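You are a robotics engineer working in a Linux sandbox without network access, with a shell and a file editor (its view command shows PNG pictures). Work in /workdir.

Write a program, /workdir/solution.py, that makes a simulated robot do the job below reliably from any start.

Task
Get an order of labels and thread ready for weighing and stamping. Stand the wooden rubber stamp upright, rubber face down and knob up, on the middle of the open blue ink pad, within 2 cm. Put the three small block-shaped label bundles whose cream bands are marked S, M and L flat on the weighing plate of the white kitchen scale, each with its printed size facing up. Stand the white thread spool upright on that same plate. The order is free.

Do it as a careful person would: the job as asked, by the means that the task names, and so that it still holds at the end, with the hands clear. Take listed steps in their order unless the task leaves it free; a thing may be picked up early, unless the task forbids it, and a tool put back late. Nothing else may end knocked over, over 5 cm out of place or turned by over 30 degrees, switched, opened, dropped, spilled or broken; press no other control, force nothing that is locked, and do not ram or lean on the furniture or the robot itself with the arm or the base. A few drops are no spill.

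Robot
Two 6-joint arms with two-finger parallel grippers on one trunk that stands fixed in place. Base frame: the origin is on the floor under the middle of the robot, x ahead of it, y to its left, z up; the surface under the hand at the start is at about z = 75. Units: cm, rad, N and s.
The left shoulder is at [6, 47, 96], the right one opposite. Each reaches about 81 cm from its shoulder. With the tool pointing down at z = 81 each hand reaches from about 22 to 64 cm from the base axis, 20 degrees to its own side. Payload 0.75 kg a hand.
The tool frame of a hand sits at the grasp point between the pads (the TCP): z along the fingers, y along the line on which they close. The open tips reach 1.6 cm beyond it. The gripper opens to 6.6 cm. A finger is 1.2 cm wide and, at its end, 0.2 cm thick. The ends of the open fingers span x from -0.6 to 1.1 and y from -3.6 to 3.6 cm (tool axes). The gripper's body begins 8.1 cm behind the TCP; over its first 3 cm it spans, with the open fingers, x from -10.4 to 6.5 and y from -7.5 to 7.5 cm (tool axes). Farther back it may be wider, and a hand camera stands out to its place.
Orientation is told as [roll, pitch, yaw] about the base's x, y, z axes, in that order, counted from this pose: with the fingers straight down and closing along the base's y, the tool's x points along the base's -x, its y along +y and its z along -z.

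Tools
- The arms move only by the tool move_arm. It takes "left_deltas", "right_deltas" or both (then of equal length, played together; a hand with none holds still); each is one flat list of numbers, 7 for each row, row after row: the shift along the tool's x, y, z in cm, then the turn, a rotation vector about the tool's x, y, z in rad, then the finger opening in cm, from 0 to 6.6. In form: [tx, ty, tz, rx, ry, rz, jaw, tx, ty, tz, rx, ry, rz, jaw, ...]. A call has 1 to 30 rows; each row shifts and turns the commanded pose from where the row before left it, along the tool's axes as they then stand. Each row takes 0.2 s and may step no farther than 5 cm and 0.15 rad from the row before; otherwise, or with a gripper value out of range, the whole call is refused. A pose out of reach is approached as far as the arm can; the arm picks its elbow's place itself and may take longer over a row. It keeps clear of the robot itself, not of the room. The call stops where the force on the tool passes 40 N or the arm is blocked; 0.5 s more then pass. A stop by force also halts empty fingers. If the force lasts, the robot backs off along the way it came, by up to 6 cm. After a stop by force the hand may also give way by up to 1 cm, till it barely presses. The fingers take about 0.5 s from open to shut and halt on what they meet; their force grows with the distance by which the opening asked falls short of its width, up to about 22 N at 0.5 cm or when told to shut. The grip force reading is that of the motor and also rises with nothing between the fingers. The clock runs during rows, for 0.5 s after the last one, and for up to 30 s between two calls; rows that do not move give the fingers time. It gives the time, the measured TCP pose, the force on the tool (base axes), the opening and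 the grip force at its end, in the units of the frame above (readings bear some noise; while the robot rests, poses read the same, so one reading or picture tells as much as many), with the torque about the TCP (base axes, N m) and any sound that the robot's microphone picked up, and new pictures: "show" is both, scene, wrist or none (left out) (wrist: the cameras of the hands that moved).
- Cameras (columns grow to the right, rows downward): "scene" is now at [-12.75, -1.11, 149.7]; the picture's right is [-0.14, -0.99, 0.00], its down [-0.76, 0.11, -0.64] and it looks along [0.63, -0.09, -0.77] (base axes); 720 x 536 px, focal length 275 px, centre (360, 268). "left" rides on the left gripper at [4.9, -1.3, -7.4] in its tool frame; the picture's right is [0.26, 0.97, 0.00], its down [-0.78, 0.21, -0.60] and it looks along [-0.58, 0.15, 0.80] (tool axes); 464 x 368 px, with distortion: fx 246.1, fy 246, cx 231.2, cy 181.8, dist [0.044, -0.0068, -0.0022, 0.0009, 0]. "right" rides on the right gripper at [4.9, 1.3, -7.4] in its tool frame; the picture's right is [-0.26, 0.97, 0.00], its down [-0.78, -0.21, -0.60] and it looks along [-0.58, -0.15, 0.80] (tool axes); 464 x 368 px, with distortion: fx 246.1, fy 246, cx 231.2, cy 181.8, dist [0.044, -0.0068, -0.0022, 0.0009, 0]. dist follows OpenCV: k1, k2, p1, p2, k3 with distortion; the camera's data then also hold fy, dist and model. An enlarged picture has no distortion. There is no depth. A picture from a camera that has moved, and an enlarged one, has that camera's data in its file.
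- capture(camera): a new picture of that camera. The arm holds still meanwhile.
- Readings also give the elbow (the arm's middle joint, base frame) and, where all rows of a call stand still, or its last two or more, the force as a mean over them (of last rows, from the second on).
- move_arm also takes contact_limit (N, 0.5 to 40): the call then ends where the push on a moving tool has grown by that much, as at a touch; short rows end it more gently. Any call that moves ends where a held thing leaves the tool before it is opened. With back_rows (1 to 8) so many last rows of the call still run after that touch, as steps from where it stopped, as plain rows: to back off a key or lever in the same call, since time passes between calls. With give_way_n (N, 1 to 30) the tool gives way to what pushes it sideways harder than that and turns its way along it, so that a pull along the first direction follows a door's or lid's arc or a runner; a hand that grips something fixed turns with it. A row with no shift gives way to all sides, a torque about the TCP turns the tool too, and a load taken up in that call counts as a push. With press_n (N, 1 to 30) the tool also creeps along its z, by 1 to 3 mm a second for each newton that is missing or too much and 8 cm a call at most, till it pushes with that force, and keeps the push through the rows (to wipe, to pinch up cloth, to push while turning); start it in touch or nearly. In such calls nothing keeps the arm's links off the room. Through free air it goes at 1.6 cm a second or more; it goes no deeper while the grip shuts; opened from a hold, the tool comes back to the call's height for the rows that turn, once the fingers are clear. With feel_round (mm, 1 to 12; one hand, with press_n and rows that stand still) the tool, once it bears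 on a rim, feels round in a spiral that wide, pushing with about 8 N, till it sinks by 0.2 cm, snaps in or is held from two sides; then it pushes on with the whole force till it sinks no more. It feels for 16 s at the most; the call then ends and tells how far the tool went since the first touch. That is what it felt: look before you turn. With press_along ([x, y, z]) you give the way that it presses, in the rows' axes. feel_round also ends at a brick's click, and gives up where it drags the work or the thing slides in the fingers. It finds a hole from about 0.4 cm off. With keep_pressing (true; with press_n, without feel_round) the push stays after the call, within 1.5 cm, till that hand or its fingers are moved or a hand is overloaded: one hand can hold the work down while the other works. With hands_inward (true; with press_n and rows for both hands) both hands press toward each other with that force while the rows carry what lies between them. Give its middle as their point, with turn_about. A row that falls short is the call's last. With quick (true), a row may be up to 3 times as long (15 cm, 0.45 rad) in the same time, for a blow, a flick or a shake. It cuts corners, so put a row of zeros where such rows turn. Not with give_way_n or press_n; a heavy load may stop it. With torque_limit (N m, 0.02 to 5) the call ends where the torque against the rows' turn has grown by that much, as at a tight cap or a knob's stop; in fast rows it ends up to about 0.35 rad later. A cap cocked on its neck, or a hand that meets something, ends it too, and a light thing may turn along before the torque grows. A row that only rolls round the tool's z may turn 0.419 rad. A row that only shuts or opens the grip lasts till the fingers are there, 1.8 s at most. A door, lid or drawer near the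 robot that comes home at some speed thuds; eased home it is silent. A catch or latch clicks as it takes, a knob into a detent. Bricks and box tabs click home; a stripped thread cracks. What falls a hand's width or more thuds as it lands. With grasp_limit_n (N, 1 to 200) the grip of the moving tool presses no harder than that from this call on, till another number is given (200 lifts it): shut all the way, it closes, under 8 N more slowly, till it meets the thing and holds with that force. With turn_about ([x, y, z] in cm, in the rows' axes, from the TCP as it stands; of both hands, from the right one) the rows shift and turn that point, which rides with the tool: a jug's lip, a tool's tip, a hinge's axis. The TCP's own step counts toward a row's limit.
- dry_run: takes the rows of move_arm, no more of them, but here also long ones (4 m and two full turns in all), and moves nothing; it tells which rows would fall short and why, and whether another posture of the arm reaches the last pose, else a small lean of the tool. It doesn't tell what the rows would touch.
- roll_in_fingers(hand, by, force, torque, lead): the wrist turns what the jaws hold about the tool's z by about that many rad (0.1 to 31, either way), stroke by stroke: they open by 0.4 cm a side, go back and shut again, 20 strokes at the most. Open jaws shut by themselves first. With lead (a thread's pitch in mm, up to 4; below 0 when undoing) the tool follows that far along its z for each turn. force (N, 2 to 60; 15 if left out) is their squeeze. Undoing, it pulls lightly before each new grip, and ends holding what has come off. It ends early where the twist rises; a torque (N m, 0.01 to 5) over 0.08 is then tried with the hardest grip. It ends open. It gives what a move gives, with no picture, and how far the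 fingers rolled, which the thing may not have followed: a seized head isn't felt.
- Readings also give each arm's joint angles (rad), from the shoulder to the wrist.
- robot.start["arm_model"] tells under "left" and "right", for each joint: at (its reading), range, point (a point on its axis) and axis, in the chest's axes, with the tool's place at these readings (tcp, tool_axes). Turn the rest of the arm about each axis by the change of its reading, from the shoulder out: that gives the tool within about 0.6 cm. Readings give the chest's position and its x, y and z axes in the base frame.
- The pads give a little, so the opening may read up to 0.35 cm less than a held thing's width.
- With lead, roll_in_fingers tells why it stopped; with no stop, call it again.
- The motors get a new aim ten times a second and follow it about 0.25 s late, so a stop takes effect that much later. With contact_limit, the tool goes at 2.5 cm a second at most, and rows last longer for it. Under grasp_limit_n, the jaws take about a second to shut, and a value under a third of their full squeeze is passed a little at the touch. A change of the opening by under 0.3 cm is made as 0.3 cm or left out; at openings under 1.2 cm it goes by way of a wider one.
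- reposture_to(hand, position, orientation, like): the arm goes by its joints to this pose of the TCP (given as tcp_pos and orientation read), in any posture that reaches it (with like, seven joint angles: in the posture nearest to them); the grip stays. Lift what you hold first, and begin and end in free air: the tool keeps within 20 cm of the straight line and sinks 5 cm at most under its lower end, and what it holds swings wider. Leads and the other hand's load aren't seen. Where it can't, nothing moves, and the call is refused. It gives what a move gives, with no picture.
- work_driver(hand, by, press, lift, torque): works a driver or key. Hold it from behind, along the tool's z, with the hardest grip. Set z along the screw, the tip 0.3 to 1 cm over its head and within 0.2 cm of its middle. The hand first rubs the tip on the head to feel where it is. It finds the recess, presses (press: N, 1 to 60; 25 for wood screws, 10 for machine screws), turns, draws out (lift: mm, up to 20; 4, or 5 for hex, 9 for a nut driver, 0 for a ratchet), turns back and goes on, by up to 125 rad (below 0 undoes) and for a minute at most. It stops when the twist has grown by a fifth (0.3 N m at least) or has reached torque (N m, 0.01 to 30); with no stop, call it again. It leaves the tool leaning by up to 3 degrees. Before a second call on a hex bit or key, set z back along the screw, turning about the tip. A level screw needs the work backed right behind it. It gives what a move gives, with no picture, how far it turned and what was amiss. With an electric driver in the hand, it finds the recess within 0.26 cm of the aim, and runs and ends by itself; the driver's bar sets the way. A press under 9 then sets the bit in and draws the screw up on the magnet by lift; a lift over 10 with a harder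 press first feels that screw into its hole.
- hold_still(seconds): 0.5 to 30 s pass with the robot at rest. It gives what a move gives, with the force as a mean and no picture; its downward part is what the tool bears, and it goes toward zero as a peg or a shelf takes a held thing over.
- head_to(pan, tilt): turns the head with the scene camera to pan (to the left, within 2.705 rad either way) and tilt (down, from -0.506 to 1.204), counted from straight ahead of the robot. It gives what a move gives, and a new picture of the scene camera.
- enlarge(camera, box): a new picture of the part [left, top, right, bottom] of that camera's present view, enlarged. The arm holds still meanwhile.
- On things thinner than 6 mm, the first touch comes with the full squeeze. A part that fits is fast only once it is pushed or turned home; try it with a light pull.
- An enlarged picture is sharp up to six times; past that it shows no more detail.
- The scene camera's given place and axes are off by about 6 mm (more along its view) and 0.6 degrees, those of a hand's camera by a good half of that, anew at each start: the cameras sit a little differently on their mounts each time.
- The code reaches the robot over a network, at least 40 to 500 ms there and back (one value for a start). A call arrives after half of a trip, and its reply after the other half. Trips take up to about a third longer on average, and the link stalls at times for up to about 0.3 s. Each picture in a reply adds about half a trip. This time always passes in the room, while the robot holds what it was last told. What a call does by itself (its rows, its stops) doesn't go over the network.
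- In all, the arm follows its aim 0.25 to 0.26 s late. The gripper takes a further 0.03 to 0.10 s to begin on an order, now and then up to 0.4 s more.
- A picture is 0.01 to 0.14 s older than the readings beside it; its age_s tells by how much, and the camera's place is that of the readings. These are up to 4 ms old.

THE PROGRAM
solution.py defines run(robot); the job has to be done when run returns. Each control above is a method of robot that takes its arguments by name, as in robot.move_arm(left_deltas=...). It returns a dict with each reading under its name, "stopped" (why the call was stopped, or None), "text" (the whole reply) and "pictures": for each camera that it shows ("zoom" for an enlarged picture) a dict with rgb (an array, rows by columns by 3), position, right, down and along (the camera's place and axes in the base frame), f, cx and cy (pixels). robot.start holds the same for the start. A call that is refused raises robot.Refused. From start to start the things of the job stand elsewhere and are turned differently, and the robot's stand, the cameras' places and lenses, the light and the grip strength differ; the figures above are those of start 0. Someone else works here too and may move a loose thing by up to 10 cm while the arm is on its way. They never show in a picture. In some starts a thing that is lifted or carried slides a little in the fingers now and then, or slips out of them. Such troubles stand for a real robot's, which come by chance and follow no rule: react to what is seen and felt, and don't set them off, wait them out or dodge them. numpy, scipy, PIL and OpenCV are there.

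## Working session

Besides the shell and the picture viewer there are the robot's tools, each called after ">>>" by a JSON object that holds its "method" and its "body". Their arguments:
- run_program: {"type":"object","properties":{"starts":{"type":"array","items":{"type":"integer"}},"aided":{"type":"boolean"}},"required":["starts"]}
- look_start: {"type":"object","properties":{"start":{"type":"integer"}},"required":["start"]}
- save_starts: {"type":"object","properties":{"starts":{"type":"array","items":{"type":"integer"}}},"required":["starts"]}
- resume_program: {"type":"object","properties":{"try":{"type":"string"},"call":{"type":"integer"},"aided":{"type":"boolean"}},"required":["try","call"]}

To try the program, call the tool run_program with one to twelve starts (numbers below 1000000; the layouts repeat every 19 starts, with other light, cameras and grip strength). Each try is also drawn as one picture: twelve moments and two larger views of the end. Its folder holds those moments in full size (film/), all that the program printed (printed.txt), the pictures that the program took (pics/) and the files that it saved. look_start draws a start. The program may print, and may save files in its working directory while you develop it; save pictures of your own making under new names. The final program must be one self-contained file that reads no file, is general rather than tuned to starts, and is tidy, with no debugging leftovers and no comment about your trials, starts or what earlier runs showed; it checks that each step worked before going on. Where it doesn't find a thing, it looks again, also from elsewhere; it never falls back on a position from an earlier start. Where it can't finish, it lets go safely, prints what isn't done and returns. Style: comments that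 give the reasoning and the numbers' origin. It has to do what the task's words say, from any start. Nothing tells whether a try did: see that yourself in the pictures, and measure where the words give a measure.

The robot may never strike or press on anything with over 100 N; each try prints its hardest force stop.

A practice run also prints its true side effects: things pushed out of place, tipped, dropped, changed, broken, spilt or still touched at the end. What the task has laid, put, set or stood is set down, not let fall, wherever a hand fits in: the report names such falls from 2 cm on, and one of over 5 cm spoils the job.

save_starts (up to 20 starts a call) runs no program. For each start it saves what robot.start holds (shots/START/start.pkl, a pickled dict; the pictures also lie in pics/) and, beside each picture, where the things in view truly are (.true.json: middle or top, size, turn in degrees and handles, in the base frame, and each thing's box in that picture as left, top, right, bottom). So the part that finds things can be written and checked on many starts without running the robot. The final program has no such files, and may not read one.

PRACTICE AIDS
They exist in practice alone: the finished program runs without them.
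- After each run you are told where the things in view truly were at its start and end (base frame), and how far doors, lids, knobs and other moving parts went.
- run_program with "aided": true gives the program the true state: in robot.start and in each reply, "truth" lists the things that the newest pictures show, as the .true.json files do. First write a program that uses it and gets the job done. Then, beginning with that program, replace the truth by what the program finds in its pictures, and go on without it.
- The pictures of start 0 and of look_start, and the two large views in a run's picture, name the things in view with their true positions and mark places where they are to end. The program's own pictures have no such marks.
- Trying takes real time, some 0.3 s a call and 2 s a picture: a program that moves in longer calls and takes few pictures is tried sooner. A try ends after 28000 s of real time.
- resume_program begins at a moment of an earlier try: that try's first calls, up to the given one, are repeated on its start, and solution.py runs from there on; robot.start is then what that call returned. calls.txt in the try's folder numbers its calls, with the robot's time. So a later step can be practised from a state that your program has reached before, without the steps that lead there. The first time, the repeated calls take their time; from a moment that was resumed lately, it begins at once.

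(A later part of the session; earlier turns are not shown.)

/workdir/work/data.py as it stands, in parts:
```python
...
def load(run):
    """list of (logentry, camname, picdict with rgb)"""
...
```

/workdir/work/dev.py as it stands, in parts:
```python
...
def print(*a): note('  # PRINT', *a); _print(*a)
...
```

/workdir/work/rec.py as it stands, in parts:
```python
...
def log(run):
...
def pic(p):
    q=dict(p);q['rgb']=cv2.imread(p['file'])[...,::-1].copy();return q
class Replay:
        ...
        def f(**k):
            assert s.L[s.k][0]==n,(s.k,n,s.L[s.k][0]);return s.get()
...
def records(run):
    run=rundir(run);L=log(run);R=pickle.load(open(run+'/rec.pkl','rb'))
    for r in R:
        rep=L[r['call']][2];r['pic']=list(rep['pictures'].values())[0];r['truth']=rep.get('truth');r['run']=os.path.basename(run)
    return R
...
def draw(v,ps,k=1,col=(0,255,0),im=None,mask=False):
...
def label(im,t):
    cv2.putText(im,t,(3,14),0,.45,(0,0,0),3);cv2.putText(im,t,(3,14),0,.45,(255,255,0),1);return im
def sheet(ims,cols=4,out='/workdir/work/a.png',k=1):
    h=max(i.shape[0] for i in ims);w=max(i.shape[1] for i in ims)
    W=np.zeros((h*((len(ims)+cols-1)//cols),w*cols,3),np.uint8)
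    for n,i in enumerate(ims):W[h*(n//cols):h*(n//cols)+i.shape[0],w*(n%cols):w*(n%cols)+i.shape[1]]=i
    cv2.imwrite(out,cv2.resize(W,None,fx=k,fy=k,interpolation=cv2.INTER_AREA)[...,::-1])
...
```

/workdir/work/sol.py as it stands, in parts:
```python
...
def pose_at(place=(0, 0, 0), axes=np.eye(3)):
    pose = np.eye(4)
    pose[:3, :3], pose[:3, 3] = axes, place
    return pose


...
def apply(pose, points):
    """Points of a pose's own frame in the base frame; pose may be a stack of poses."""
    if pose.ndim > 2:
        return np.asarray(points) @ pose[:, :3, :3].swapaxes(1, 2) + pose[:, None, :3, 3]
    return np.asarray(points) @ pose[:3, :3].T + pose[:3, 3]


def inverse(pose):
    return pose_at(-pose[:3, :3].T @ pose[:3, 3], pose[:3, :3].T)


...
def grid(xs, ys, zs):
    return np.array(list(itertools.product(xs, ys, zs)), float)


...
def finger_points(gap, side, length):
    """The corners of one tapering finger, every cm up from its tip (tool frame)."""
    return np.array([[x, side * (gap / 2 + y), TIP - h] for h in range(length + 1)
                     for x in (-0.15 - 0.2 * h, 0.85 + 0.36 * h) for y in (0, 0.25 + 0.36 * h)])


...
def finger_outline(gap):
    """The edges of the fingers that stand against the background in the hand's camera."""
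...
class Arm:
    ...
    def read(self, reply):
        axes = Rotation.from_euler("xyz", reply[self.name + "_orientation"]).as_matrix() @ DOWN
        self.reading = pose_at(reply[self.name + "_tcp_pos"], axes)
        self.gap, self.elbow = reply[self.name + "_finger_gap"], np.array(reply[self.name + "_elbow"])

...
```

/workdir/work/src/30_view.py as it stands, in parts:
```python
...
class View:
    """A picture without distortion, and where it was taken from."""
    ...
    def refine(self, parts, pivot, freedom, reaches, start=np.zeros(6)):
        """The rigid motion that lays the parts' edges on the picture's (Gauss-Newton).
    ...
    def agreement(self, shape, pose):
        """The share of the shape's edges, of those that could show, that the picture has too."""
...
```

```bash
cd /workdir; sed -n 1,14p runs/014_start17/log.txt | cut -c1-200; sed -n 60,105p runs/014_start17/log.txt | cut -c1-200; python3 work/rec.py 014_start17 46 47 50 
```

```text
1 head_to  __init__<__init__<w
2 4s l park<park_all n10 p [28.07 46.81 99.79] F [12. -1.  4.] gap 6.61 0.1 
3 6s r park<park_all n8 p [ 28.34 -46.97  99.86] F [14.  1.  3.] gap 6.61 0.0 
4 enlarge scene close_up<w<survey
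5 enlarge scene close_up<w<inspect
  # close scale ['0.96 [48.06 -9.36 75.9 ] yaw 0 up [-0.  0.  1.]']
6 enlarge scene close_up<w<calibrate
  # head shift [-0.41  0.06  0.49]
7 enlarge scene close_up<w<survey
8 enlarge scene close_up<w<inspect
  # close pad ['0.78 [51.02 28.45 75.58] yaw 166 up [0. 0. 1.]']
9 enlarge scene close_up<w<inspect
  # close stamp ['0.81 [42.37  3.06 78.9 ] yaw -179 up [-0.  0.  1.]']
10 enlarge scene close_up<w<inspect
44 enlarge scene close_up<w<survey
45 enlarge scene close_up<w<inspect
  # close bundle ['0.72 [ 45.06 -13.12  77.48] yaw 90 up [-0. -0.  1.]']
  # locate bundle 0.70 d [-0.89  0.17 -0.  ] ang 0.1
  # SURVEY missing [] cpu 16
  # PLAN bundle M right e 4.8 lean 6 w 2.24 from [ 35.15 -30.17  75.68] yaw 47 up [ 0. -0.  1.] to [ 51.89 -13.34  77.48] yaw 45 up [-0.  0.  1.] the scale
46 69s r settle<take n9 p [ 34.41 -32.52  90.17] F [-12.  -6.  -0.] gap 4.83 0.1 
47 70s r look n1 p [ 34.48 -32.44  90.11] F [-12.  -8.   0.] gap 4.83 0.0 
  # locate bundle 0.58 d [-0.47  0.82  0.03] ang 1.4
  # align [-0.47  0.82  0.03] local [ 0.35 -0.56  0.15]
48 72s r settle<take n8 p [ 35.6  -30.09  80.01] F [4. 1. 7.] gap 4.83 0.1 
49 73s r settle<take n1 p [ 34.82 -30.34  79.48] F [3. 3. 7.] gap 4.83 0.0 
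50 74s r look n1 p [ 34.77 -30.36  79.45] F [3. 4. 6.] gap 4.83 0.2 
  # locate bundle 0.59 d [ 0.9  -0.9  -0.22] ang 0.4
  # align [ 0.9  -0.9  -0.22] local [-0.56  0.34  0.37]
51 75s r settle<take n4 p [ 35.3  -31.37  76.81] F [-14.  -5.  14.] gap 4.86 0.9 
52 76s r settle<take n1 p [ 35.37 -31.36  76.8 ] F [-23.  -8.  23.] gap 4.9 3.1 
53 77s r settle<take n1 p [ 35.35 -31.36  76.8 ] F [3. 3. 6.] gap 4.86 0.5 stopped in row 1 (right hand): the force on the tool passed its limit at 42 N (the readings are from after the stop); the com
  # PRINT trouble: the right arm stopped: stopped in row 1 (right hand): the force on the tool passed its limit at 42 N (the readings are from after the stop); the commanded pose is now the measured o
54 79s r settle<park n6 p [ 35.04 -31.64  88.69] F [ -2.  -1. -11.] gap 4.83 0.2 
55 81s r park<park_all n9 p [ 28.55 -47.88  99.86] F [ -0.   1. -11.] gap 4.83 0.0 
56 enlarge scene close_up<w<survey
57 enlarge scene close_up<w<inspect
  # close pad ['0.77 [51.07 28.43 75.58] yaw 166 up [0. 0. 1.]']
  # locate pad 0.77 d [ 0.04 -0.02 -0.  ] ang 0.2
  # SURVEY missing [] cpu 17
  # PLAN bundle M right e 6.8 lean 24 w 2.24 from [ 35.15 -30.17  75.68] yaw 46 up [ 0. -0.  1.] to [45.84 -5.38 77.48] yaw -90 up [-0.  0.  1.] the scale
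58 84s r settle<take n10 p [ 39.64 -28.44  90.58] F [-16. -10.  -3.] gap 4.83 0.1 
59 85s r look n1 p [ 39.67 -28.41  90.57] F [-16. -11.  -2.] gap 4.83 0.2 
  # locate bundle 0.63 d [-0.76  0.6   0.14] ang 1.0
  # align [-0.76  0.6   0.14] local [ 0.2  -0.26  0.23]
60 87s r settle<take n8 p [ 36.96 -28.99  79.82] F [6. 2. 5.] gap 4.83 0.0 
61 88s r settle<take n1 p [ 36.43 -29.23  79.27] F [5. 1. 6.] gap 4.83 0.0 
62 89s r look n1 p [ 36.39 -29.24  79.24] F [5. 3. 6.] gap 4.83 0.1 
  # locate bundle 0.62 d [ 0.56 -0.38  0.26] ang 0.2
  # align [ 0.56 -0.38  0.26] local [-0.36  0.12 -0.03]
63 90s r settle<take n3 p [ 36.18 -30.11  77.09] F [5. 4. 8.] gap 4.83 0.1 
64 91s r settle<take n1 p [ 36.2  -30.13  77.09] F [0. 4. 8.] gap 4.83 0.3 
65 92s r settle<take n1 p [ 36.21 -30.16  77.08] F [1. 7. 9.] gap 4.86 1.9 
66 92s r settle<take n1 p [ 36.21 -30.16  77.1 ] F [10. 16. 10.] gap 4.9 2.1 
67 93s r settle<take n1 p [ 36.23 -30.18  77.1 ] F [11. 19. 11.] gap 4.94 3.7 
68 94s r settle<take n1 p [ 36.23 -30.19  77.1 ] F [ 8. 18. 11.] gap 4.94 4.5 
69 94s r settle<take n1 p [ 36.3  -30.44  77.1 ] F [ 2. 14. 10.] gap 4.94 3.5 
70 97s r set_jaw<take n2 p [ 36.19 -31.1   77.02] F [ 7. 11. 10.] gap 1.94 14.6 
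71 98s r wind_up<move n1 p [ 36.42 -31.78  77.03] F [ 7.  4. -8.] gap 1.9 15.9 
72 100s r carry<deliver n4 p [ 36.3  -31.97  79.88] F [ 5.  3. -8.] gap 1.9 15.7 
```

View /workdir/work/a.png

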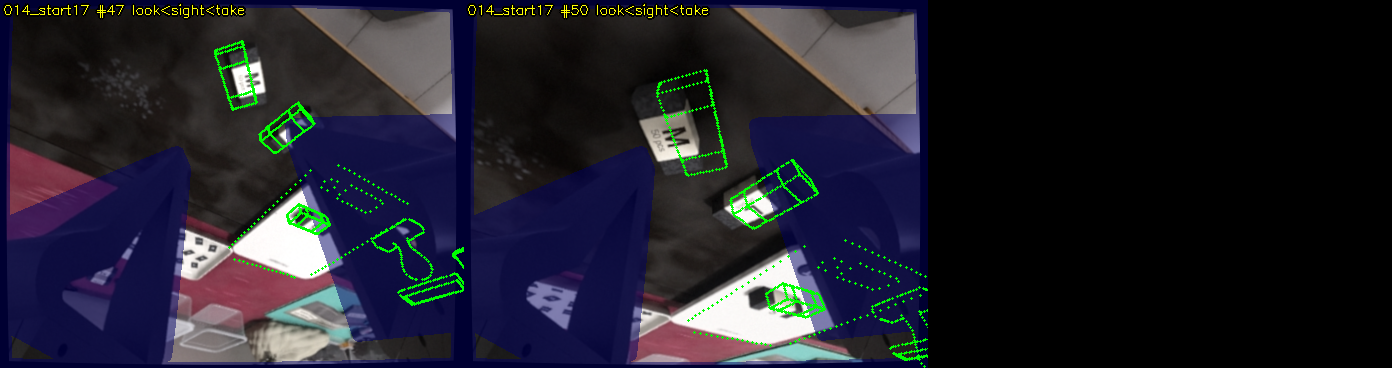

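```bash
cd /workdir; cat work/err.py; echo ------; cat work/err2.py; grep -n "calib" runs/014_start*/log.txt | grep "#" | cut -c1-220
```

```text
import sys;sys.path.insert(0,'/workdir/work')
from rec import *
from multiprocessing import Pool
from scipy.spatial.transform import Rotation as Rot
def true_parts(r,skip=None):
    ps=[]
    for t in r['truth'] or []:
        if t['name'] in TN and t.get('tilt',0)==0:
            sh=TN[t['name']];yaw=t['yaw']+(90 if sh is S.SCALE else 0)
            c=np.array(t['centre'],float);foot=t['foot_top_z'][0]
            if min(abs(foot-75),abs(foot-76.8),abs(foot-76.1))>0.06: continue
            c[2]=foot+sh.size[2]/2
            ps.append((sh,S.pose_at(c,S.turn(yaw*S.DEG*S.Z))))
    return ps
def one(a):
    r,rep=a
    v=view(r);ps=[(s,p) for s,p in true_parts(r) if v.local(p[:3,3])[2]>3]
    if not ps: return None
    pl=r['plan'] and r['plan'][0]
    if r['hold'] is not None: v.hide(S.apply(r['hand']@r['hold'],SH[pl].hull),grow=8)
    # map error
    d=np.mean([min((p[:3,3]-q[:3,3] for n,(q,s) in r['things'].items() if q is not None and SH[n] is sh),key=np.linalg.norm,default=np.zeros(3)) for sh,p in ps if sh in(S.SCALE,S.PAD)] or [np.zeros(3)],0)
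    base=S.shifted(v.pose,d);best=(-1,)
    rng=np.random.default_rng(0);tcp=r['hand'][:3,3]
    for k in range(30):
        m=S.pose_at(tcp+(rng.normal(0,[.8,.8,.2]) if k else 0),S.turn(rng.normal(0,.04,3)*(k>0)))@S.pose_at(-tcp)
        v.pose=m@base
        mo=v.refine(ps,v.eye,[2,2,2,.1,.1,.1],(16,12,9,6,4,3,2,2));v.pose=S.inverse(mo)@v.pose
        pts,nm,off,cl=v.match(ps,2);sc=(cl*np.exp(-(off/1.2)**2)).sum()
        if sc>best[0]:best=(sc,v.pose.copy(),len(off),np.linalg.svd(pts-pts.mean(0))[1][1]/np.sqrt(len(pts)) if len(pts)>5 else 0)
    raw=S.View(pic(r['pic'])).pose;s=r['arm']
    reading=S.pose_at(rep[s+'_tcp_pos'],Rot.from_euler('xyz',rep[s+'_orientation']).as_matrix()@S.DOWN)
    true=best[1]@S.inverse(S.pose_at(r['mount'])@S.inverse(reading)@raw)
    return dict(run=r['run'],call=r['call'],arm=s,who=r['who'][:3],score=best[0],n=best[2],spread=best[3],reading=reading,true=true,q=np.array(rep[s+'_joint angles']),F=rep[s+'_contact_force'],held=r['hold'] is not None)
if __name__=='__main__':
    jobs=[]
    for run in sorted(glob.glob('/workdir/runs/'+sys.argv[1])):
        L=log(run);jobs+=[(r,L[r['call']][2]) for r in records(run) if r['arm'] and L[r['call']][0]=='move_arm' and r['truth']]
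    with Pool(2) as P: out=[o for o in P.map(one,jobs) if o]
    pickle.dump(out,open('/workdir/work/err.pkl','wb'))
------
import sys;sys.path.insert(0,'/workdir/work')
from rec import *
np.set_printoptions(precision=1,suppress=True,linewidth=170)
out=pickle.load(open('/workdir/work/err.pkl','rb'))
for o in sorted(out,key=lambda o:(o['run'],o['arm'],o['call'])):
    if o['arm'][0] in sys.argv[1] and o['spread']>2.5 and o['score']/o['n']>0.5:
        e=o['true'][:3,:3]@o['reading'][:3,:3].T;w=np.degrees(S.turn_vector(e));q=o['q']
        print(o['run'][9:],o['arm'][0],o['call'],'%.2f n%d s%.1f'%(o['score']/o['n'],o['n'],o['spread']),'dp',o['true'][:3,3]-o['reading'][:3,3],'base',w,'q',q[[0,1,3,4,5,6]])
runs/014_start15/log.txt:26:  # calib True the scale right offset [ 0.4   0.7  -0.09] tilt [-0.59  0.92  5.08] mount [ 0.37  0.38 -0.23]
runs/014_start15/log.txt:86:  # calib True the scale left offset [ 0.52  0.54 -0.06] tilt [ 2.16 -0.91 -3.27] mount [-0.11  0.13  0.01]
runs/014_start16/log.txt:30:  # calib True the scale right offset [-0.49  1.41 -0.12] tilt [ 0.88 -1.49  1.15] mount [-0.15  0.21  0.34]
runs/014_start16/log.txt:147:  # calib True the scale left offset [-0.64  0.05  0.69] tilt [-1.91  0.84  4.25] mount [0.03 0.59 0.2 ]
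runs/014_start17/log.txt:26:  # calib True the scale right offset [-0.1   0.83 -0.15] tilt [ 2.08 -0.23  5.09] mount [ 0.82 -0.05 -0.83]
runs/014_start17/log.txt:170:  # calib True the scale left offset [-0.83  0.33 -0.06] tilt [-0.   -1.42 -2.6 ] mount [-0.29  0.36  0.06]
runs/014_start18/log.txt:28:  # calib True the scale right offset [ 0.37 -0.14  0.  ] tilt [-2.25 -0.86  3.21] mount [0.12 0.03 0.18]
runs/014_start18/log.txt:155:  # calib True the scale left offset [ 0.62  0.09 -0.06] tilt [1.68 0.99 2.22] mount [-0.02 -0.08 -0.03]
runs/014_start19/log.txt:28:  # calib True the scale right offset [-0.21 -0.31  0.11] tilt [ 3.54  3.15 -3.47] mount [-0.35 -0.03  0.51]
runs/014_start19/log.txt:167:  # calib True the scale left offset [ 0.35 -0.27  0.09] tilt [1.3  1.11 0.14] mount [-0.56  0.27 -0.1 ]
runs/014_start20/log.txt:26:  # calib True the scale right offset [-0.15 -0.54  0.09] tilt [ 2.37  2.12 -3.  ] mount [-0.4   0.02 -0.1 ]
runs/014_start20/log.txt:169:  # calib True the scale left offset [ 0.23 -0.59  0.3 ] tilt [-1.47  1.61  1.8 ] mount [-0.08  0.03  0.44]
runs/014_start22/log.txt:26:  # calib True the scale right offset [ 0.3  -0.26  0.03] tilt [-2.96  0.32  3.33] mount [-0.42 -0.09  0.29]
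runs/014_start22/log.txt:144:  # calib False the scale left offset [ 0.3  -0.26  0.03] tilt [0. 0. 0.] mount [-0.05  0.09  0.34]
runs/014_start22/log.txt:147:  # calib True the scale left offset [-0.07 -0.29 -0.15] tilt [ 2.72 -2.3  -4.89] mount [-0.05  0.07  0.3 ]
runs/014_start23/log.txt:26:  # calib True the scale right offset [ 0.49 -0.02 -0.1 ] tilt [-2.94  0.22  0.77] mount [ 0.38  0.17 -0.07]
runs/014_start23/log.txt:147:  # calib True the scale left offset [0.37 0.06 0.19] tilt [0.17 0.53 0.08] mount [-0.03  0.29  0.36]
runs/014_start27/log.txt:26:  # calib True the scale right offset [-0.14  0.98 -0.04] tilt [ 1.09  0.56 -0.24] mount [ 0.18 -0.17 -0.31]
runs/014_start27/log.txt:150:  # calib True the scale left offset [-0.09  0.54  0.37] tilt [-1.4   2.54  2.9 ] mount [0.1  0.04 0.25]
runs/014_start31/log.txt:28:  # calib True the scale right offset [-0.37  1.36  0.07] tilt [ 1.53 -1.21  1.24] mount [ 0.07  0.17 -0.05]
runs/014_start31/log.txt:148:  # calib True the scale left offset [-0.3   0.63  0.44] tilt [-0.78 -0.42  1.37] mount [ 0.36 -0.23  0.24]
```

```bash
cd /workdir; cat > work/m3.py <<'E'
import sys;sys.path.insert(0,'/workdir/work')
from rec import *
from scipy.spatial.transform import Rotation as Rot
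run=sys.argv[1];L=log(run);ims=[]
for r in records(run):
    if r['arm']==sys.argv[2] and L[r['call']][0]=='move_arm':
        rep=L[r['call']][2];s=r['arm']
        reading=S.pose_at(rep[s+'_tcp_pos'],Rot.from_euler('xyz',rep[s+'_orientation']).as_matrix()@S.DOWN)
        v=S.View(pic(r['pic']));fingers=S.finger_outline(r['gap'])
        fits=[v.refine([(fingers,p)],p[:3,3],[0.5,0.5,0.5,0,0,0],(12,8,5,3,2,2))@p for p in (reading@S.pose_at(sh) for sh in S.grid(*[(-0.5,0,0.5)]*3))]
        best=max(fits,key=lambda p:v.agreement(fingers,p))
        m=-(S.inverse(reading)@best)[:3,3]
        print(r['call'],r['who'][:3],'gap',r['gap'],'agree %.2f'%v.agreement(fingers,best),m)
        v.rgb=(255*(v.rgb/255.)**0.5).astype(np.uint8)
        ims.append(label(draw(v,[(fingers,best)]),'%d %s'%(r['call'],m)))
sheet(ims[:6],3)
E
python3 work/m3.py 014_start17 right
```

```text
15 ['calibrate', 'w', 'calibrate'] gap 5.02 agree 0.77 [ 0.82 -0.05 -0.83]
18 ['look', 'sight', 'take'] gap 5.02 agree 0.65 [ 0.77 -0.1  -0.65]
21 ['look', 'sight', 'take'] gap 5.02 agree 0.55 [ 0.1  -0.14  1.02]
34 ['look', 'deliver', 'w'] gap 1.94 agree 0.60 [ 0.5  -0.13 -0.05]
47 ['look', 'sight', 'take'] gap 4.83 agree 0.38 [ 0.64 -0.15 -0.29]
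50 ['look', 'sight', 'take'] gap 4.83 agree 0.36 [0.33 0.05 0.63]
59 ['look', 'sight', 'take'] gap 4.83 agree 0.57 [ 0.87 -0.08 -0.96]
62 ['look', 'sight', 'take'] gap 4.83 agree 0.58 [ 0.69 -0.18 -0.58]
81 ['look', 'deliver', 'w'] gap 1.9 agree 0.67 [ 0.48 -0.05  0.05]
93 ['look', 'sight', 'take'] gap 4.79 agree 0.55 [ 0.68 -0.17 -0.43]
96 ['look', 'sight', 'take'] gap 4.79 agree 0.62 [ 0.81 -0.06 -0.96]
110 ['look', 'deliver', 'w'] gap 1.9 agree 0.61 [ 0.15 -0.21  0.63]
```

View /workdir/work/a.png

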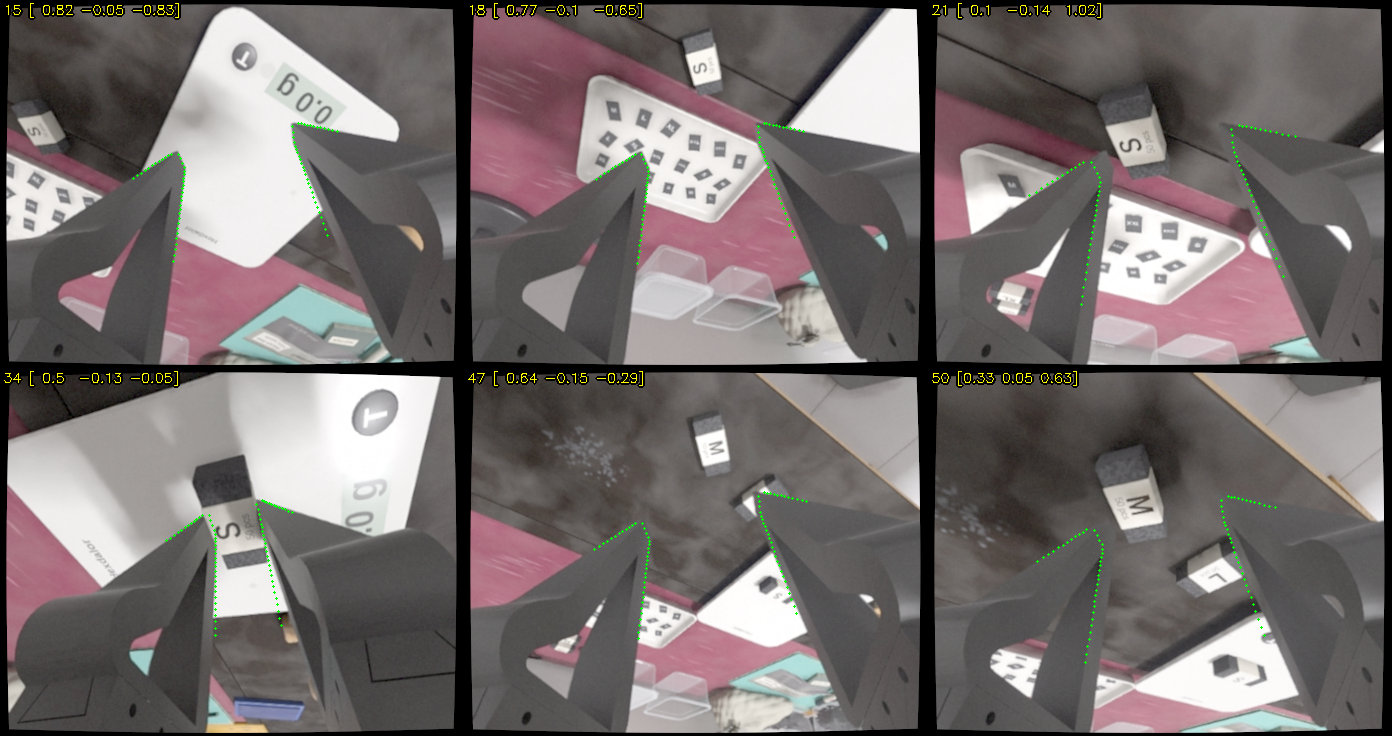

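```bash
cd /workdir; cat > work/x2.py <<'E'
import sys;sys.path.insert(0,'/workdir/work')
from rec import *
from scipy.spatial.transform import Rotation as Rot
np.set_printoptions(precision=1,suppress=True,linewidth=200)
for d in sorted(glob.glob('/workdir/runs/'+sys.argv[1]+'*')):
    L=pickle.load(open(d+'/log.pkl','rb'));T=open(d+'/log.txt').read().splitlines()
    who={int(l.split()[0]):l for l in T if l[:1].isdigit()}
    plan=None;plans={}
    for l in T:
        if '# PLAN' in l: plan=l.split()[3][:2]
        if l[:1].isdigit(): plans[int(l.split()[0])]=plan
    for n in who:
        if 'set_jaw<take' in who[n]:
            k=n-1
            while 'settle<take' in who[k]:k-=1
            out=[]
            for j in range(k+2,n):
                kw=L[j][1];s='left' if 'left_deltas' in kw else 'right'
                prev=L[j-1][2];R=Rot.from_euler('xyz',prev[s+'_orientation']).as_matrix()@S.DOWN
                e=R@np.reshape(kw[s+'_deltas'],(-1,7))[:,:3].sum(0);out.append('%.1f/%+.1f'%(np.hypot(*e[:2]),e[2]))
            r=L[n-1][2];s='left' if 'left_deltas' in L[n][1] else 'right'
            R=Rot.from_euler('xyz',r[s+'_orientation']).as_matrix()@S.DOWN
            tip=S.apply(S.pose_at(r[s+'_tcp_pos'],R),np.vstack([S.finger_points(4.8,x,0) for x in(1,-1)]))[:,2].min()
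            if plans[n] in 'SML': print(d[-2:],plans[n],'tip %.2f'%(tip-75),'F',np.round(r[s+'_contact_force']),'g',r[s+'_gripper_force'],' '.join(out))
E
python3 work/x2.py 014
```

```text
15 S tip 0.28 F [-10.  -6.   5.] g 0.0 0.6/+0.1
15 M tip 0.47 F [-8. 19.  4.] g 0.0 0.5/+0.2
15 L tip 0.29 F [0. 3. 7.] g 0.1 
16 S tip 0.25 F [-3. -2.  5.] g 0.1 
16 M tip 0.40 F [4. 0. 6.] g 0.1 
16 L tip 0.34 F [-9. -6.  6.] g 0.0 0.4/+0.0
17 S tip 0.19 F [-19.  -6.   5.] g 0.1 0.6/+0.1
17 M tip 0.52 F [ 2. 14. 10.] g 3.5 0.3/-0.0 0.3/-0.0 0.3/-0.0 0.3/-0.0 0.3/-0.0 0.2/-0.0
17 L tip 0.49 F [-11.  -9.   5.] g 0.1 0.4/-0.0
18 S tip 0.35 F [4. 2. 4.] g 0.1 
18 M tip 0.62 F [4. 2. 6.] g 0.1 
18 L tip 0.29 F [-10.  -7.   5.] g 0.0 0.4/-0.1 0.3/+0.2
19 S tip 0.14 F [-9. -6.  5.] g 0.1 0.5/+0.1
19 M tip 0.04 F [-5. -5.  4.] g 0.0 0.4/+0.0
19 L tip 0.02 F [2. 1. 5.] g 0.1 0.3/-0.0
20 S tip 0.25 F [ 0. -1.  7.] g 0.1 
20 M tip -0.06 F [-2. -3.  2.] g 0.0 0.4/+0.2 0.2/+0.2
20 L tip -0.15 F [-14.  -2.   5.] g 0.1 0.3/+0.1
22 S tip 0.19 F [ -8. -10.   7.] g 0.0 0.5/+0.2
22 M tip 0.21 F [-11.  -7.   5.] g 0.0 
22 L tip 0.35 F [-12.  -8.   6.] g 0.1 
23 S tip 0.22 F [-8. -5.  4.] g 0.1 0.6/+0.4
23 M tip 0.57 F [-11.  -9.   6.] g 0.1 
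23 L tip -0.26 F [-7. -9.  7.] g 0.0 0.4/+0.0
27 S tip 0.22 F [-13.  -7.   4.] g 0.1 0.4/+0.1 0.2/+0.2
27 M tip 0.49 F [3. 4. 7.] g 0.1 
27 L tip 0.44 F [4. 4. 7.] g 0.1 
31 S tip 0.04 F [6. 0. 3.] g 0.2 0.4/-0.4 0.3/-0.0
31 M tip 0.20 F [4. 3. 6.] g 0.0 
31 L tip 0.18 F [-5. -4.  7.] g 0.1 0.1/-0.5
```

```bash
cd /workdir; cat > work/x3.py <<'E'
import sys;sys.path.insert(0,'/workdir/work')
from rec import *
np.set_printoptions(precision=1,suppress=True,linewidth=200)
for d in sorted(glob.glob('/workdir/runs/'+sys.argv[1]+'*')):
    L=pickle.load(open(d+'/log.pkl','rb'));T=open(d+'/log.txt').read().splitlines()
    who={int(l.split()[0]):l for l in T if l[:1].isdigit()};out=[]
    for n in who:
        if 'wind_up<move' in who[n]:
            s='left' if 'left_deltas' in L[n][1] else 'right'
            e=np.array(L[n][2][s+'_tcp_pos'])-L[n-1][2][s+'_tcp_pos'];out.append('%.1f/%+.2f(%+.0f>%+.0f)'%(np.hypot(*e[:2]),e[2],L[n-1][2][s+'_contact_force'][2],L[n][2][s+'_contact_force'][2]))
    print(d[-2:],' '.join(out))
E
python3 work/x3.py 01[34]
```

```text
t1 0.5/+1.05(+1>-8) 0.2/+0.17(+5>-8) 0.1/+0.24(+5>-9) 0.4/+1.97(-1>-6) 0.1/+0.26(+5>-8)
10 0.1/+0.19(+2>-8) 0.3/+0.43(+2>-9) 0.5/+0.69(+0>-7) 0.0/-0.05(+4>-8) 0.1/+0.05(+2>-7)
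11 0.3/+0.50(+1>-8) 0.2/+0.24(+3>-9) 0.2/+0.05(+4>-8) 0.0/+0.00(+5>-8) 0.1/+0.30(+5>-9)
12 0.1/+0.17(+2>-10) 0.0/+0.09(+5>-9) 0.3/+0.31(+3>-10) 0.1/+0.00(+4>-7) 0.1/+0.08(+4>-6)
14 0.0/+0.04(+5>-9) 0.1/+0.17(+8>-11) 0.4/+0.26(+10>-10) 0.1/-0.01(+2>-8) 0.0/+0.01(+5>-8)
t3 0.1/+0.26(+3>-9) 0.1/+0.24(+3>-8) 0.1/+0.23(+4>-9) 0.2/+1.14(-0>-6) 0.2/+0.30(+5>-7)
t8 
t9 0.0/+0.07(+5>-8) 0.1/+0.31(+6>-7) 0.1/+0.04(+4>-8) 0.0/+0.02(+3>-7) 0.0/+0.00(+3>-6)
15 0.2/+0.38(+3>-8) 0.0/+0.02(+4>-8) 0.1/+0.36(+2>-9) 0.1/+0.08(+6>-6) 0.3/+0.27(+4>-8)
16 0.1/+0.10(+5>-9) 0.1/+0.38(+4>-8) 0.3/+0.46(+1>-7) 0.0/-0.02(+3>-8) 0.2/+0.21(+4>-9)
17 0.0/-0.01(+5>-8) 0.7/+0.01(+10>-8) 0.1/+0.14(+5>-10) 0.1/+0.02(+2>-6) 0.1/+0.06(+5>-9)
18 0.0/+0.02(+7>-8) 0.1/+0.10(+7>-9) 0.1/+0.17(+4>-10) 0.1/+0.03(+5>-6) 0.1/+0.12(+5>-8)
19 0.1/+0.07(+4>-8) 0.1/+0.16(+3>-10) 0.1/+0.24(+5>-6) 0.0/+0.01(+5>-8) 0.2/+0.35(+4>-8)
20 0.3/+0.33(+8>-7) 0.3/+0.50(+3>-8) 0.2/+0.32(+6>-8) 0.1/+0.03(+3>-7) 0.2/+0.10(+5>-8)
22 0.1/+0.35(+3>-8) 0.1/+0.16(+4>-8) 0.0/+0.13(+5>-9) 0.0/+0.01(+5>-8) 0.1/+0.25(+5>-8)
23 0.3/+0.24(+3>-6) 0.1/+0.07(+6>-9) 0.2/+0.14(+7>-9) 0.1/+0.08(+4>-8) 0.1/+0.03(+4>-10)
27 0.2/+0.32(+4>-8) 0.2/+0.33(+7>-11) 0.2/+0.18(+8>-10) 0.0/+0.12(+3>-7) 0.2/+0.30(+6>-9)
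31 0.2/+0.15(+4>-9) 0.1/+0.16(+8>-9) 0.2/+0.28(+5>-10) 0.1/+0.13(+2>-8) 0.1/+0.06(+3>-8)
```

```bash
cd /workdir; ls runs/014_start22; cat runs/014_start22/printed.txt | tail -5; python3 - <<'E'
import pickle,numpy as np
for run in ('014_start22','014_start31'):
    L=pickle.load(open(f'runs/{run}/log.pkl','rb'));last={}
    T={int(l.split()[0]):l for l in open(f'runs/{run}/log.txt').read().splitlines() if l[:1].isdigit()}
    print(run)
    for n,(name,k,r) in enumerate(L):
        for t in r.get('truth') or []:
            key=t.get('id',t['name']+str(t.get('label','')))
            if t['name']=='kitchen scale':
                v=(tuple(t['centre']),t['yaw'])
                if last.get(key)!=v: print(n,t['name'],v,T.get(n,'')[:50]);last[key]=v
print(L[0][2]['truth'][0])
E
```

```text
calls.txt
film
film.png
log.pkl
log.txt
pics
printed.txt
rec.pkl
solution.py
done
014_start22
0 kitchen scale ((44.0, 0.0, 75.9), -90.0) 
38 kitchen scale ((43.7, -0.1, 75.9), -91.0) 38 65s r set_jaw<let_go n2 p [41.85 -3.66 78.89] F
67 kitchen scale ((43.6, -0.1, 75.9), -91.0) 67 109s r set_jaw<let_go n2 p [48.12 -3.95 78.83] 
014_start31
0 kitchen scale ((44.0, -10.0, 75.9), -90.0) 
44 kitchen scale ((44.1, -9.9, 75.9), -90.0) 44 71s r set_jaw<let_go n2 p [ 44.55 -14.83  78.53
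71 kitchen scale ((44.0, -9.9, 75.9), -90.0) 71 116s r set_jaw<let_go n2 p [42.36 -5.84 78.61] 
{'name': 'rubber stamp', 'centre': [48.7, 2.9, 78.9], 'size': [6.2, 3.2, 7.8], 'yaw': 0.0, 'tilt': 0, 'foot_top_z': [75.0, 82.8], 'handles': [[48.7, 2.9, 81.1]]}
```

```bash
cd /workdir; sed -n '/^24 /,/^41 /p' runs/014_start22/log.txt | cut -c1-180; sed -n '/^56 /,/^69 /p' runs/014_start22/log.txt | cut -c1-180; grep -n PLAN runs/014_start31/log.txt | cut -c1-200
```

```text
24 43s r wind_up<move n1 p [ 33.45 -18.41  77.31] F [ 2.  0. -8.] gap 1.92 14.6 
25 44s r carry<deliver n2 p [ 33.37 -18.45  78.75] F [ -2.  -2. -10.] gap 1.92 14.5 
26 45s r carry<deliver n3 p [ 35.45 -15.31  80.37] F [-11. -10.   2.] gap 1.92 14.2 
27 46s r carry<deliver n3 p [ 36.9  -12.61  80.05] F [-11. -11.   2.] gap 1.92 14.9 
28 47s r carry<deliver n1 p [ 36.85 -12.56  80.18] F [-9. -8. -1.] gap 1.92 14.5 
29 49s r carry<deliver n3 p [38.47 -9.75 80.73] F [-12. -12.   2.] gap 1.92 14.8 
30 50s r carry<deliver n3 p [40.26 -6.75 80.48] F [-13. -13.   3.] gap 1.92 14.2 
31 51s r carry<deliver n3 p [41.79 -3.85 80.5 ] F [-14. -16.   2.] gap 1.92 14.4 
32 enlarge scene close_up<w<has_moved
33 52s r look n1 p [41.8  -3.79 80.51] F [-13. -15.   2.] gap 1.92 14.5 
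  # align [-0.31  0.13  0.  ] local [-0.19  0.13 -0.03]
34 54s r settle<deliver n2 p [41.77 -3.57 79.88] F [ 1. -1.  5.] gap 1.92 14.2 
35 54s r settle<deliver n1 p [41.54 -3.7  79.42] F [5. 4. 3.] gap 1.92 14.4 
36 61s r touch_down<deliver n30 p [41.6  -3.56 78.85] F [2. 1. 8.] gap 1.92 14.8 
37 63s r touch_down<deliver n8 p [41.59 -3.56 78.85] F [2. 1. 7.] gap 1.92 14.8 
38 65s r set_jaw<let_go n2 p [41.85 -3.66 78.89] F [2. 0. 8.] gap 4.77 0.1 
39 66s r wind_up<let_go n1 p [41.75 -3.61 78.93] F [14. 14. -6.] gap 4.82 0.0 
40 67s r settle<let_go n3 p [41.39 -3.95 81.12] F [14. 16. -7.] gap 4.82 0.1 
41 68s r settle<park n4 p [41.15 -4.26 89.37] F [-2. -2. -9.] gap 4.82 0.0 
56 92s r carry<deliver n4 p [47.45 -3.77 80.52] F [-17. -18.   2.] gap 1.92 13.6 
57 enlarge scene close_up<w<has_moved
58 93s r look n1 p [47.49 -3.67 80.48] F [-17. -16.   2.] gap 1.92 13.9 
  # align [-0.16 -0.17 -0.  ] local [-0.12  0.31 -0.11]
59 94s r settle<deliver n2 p [47.46 -3.74 80.01] F [5. 5. 5.] gap 1.92 14.3 
60 95s r settle<deliver n1 p [47.22 -3.99 79.39] F [6. 7. 3.] gap 1.92 14.1 
61 96s r settle<deliver n1 p [47.3  -4.13 79.35] F [2. 1. 1.] gap 1.92 13.9 
62 97s r settle<deliver n1 p [47.26 -4.18 79.33] F [ 1.  2. -1.] gap 1.92 14.1 
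63 98s r settle<deliver n1 p [47.17 -4.19 79.39] F [-13. -11.  -2.] gap 1.92 13.6 
64 98s r settle<deliver n1 p [47.33 -4.08 79.5 ] F [ 2.  3. -2.] gap 1.92 14.1 
65 105s r touch_down<deliver n30 p [47.84 -3.61 78.97] F [-5. -4.  6.] gap 1.92 14.0 
66 107s r touch_down<deliver n8 p [47.85 -3.61 78.95] F [-4. -4.  7.] gap 1.92 13.5 
67 109s r set_jaw<let_go n2 p [48.12 -3.95 78.83] F [-14. -17.   6.] gap 4.8 0.1 
68 109s r wind_up<let_go n1 p [48.04 -3.85 78.87] F [ 1. -0. -4.] gap 4.82 0.1 
69 111s r settle<let_go n3 p [47.51 -4.15 81.38] F [17. 17. -6.] gap 4.82 0.1 
25:  # PLAN bundle S right e 1.6 lean 0 w 2.24 from [ 46.07 -33.67  75.68] yaw 128 up [-0. -0.  1.] to [ 43.48 -13.    77.48] yaw 165 up [-0.  0.  1.] the scale
71:  # PLAN bundle M right e 2.3 lean 6 w 2.24 from [ 39.61 -24.37  75.68] yaw 119 up [ 0. -0.  1.] to [41.43 -5.02 77.48] yaw 90 up [-0.  0.  1.] the scale
107:  # PLAN bundle L right e 4.8 lean 12 w 2.24 from [ 34.05 -22.42  75.68] yaw 85 up [ 0. -0.  1.] to [49.46 -8.97 77.48] yaw 60 up [-0.  0.  1.] the scale
145:  # PLAN the stamp left e 5.0 lean 18 w 3.2 from [48.42  3.88 78.9 ] yaw -178 up [-0. -0.  1.] to [36.87 19.38 79.85] yaw 110 up [0. 0. 1.] the ink pad
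185:  # PLAN the spool right e 7.9 lean 24 w 2.5 from [27.53  9.99 77.15] yaw 0 up [0. 0. 1.] to [45.43 -4.99 78.95] yaw -90 up [-0.  0.  1.] the scale
```

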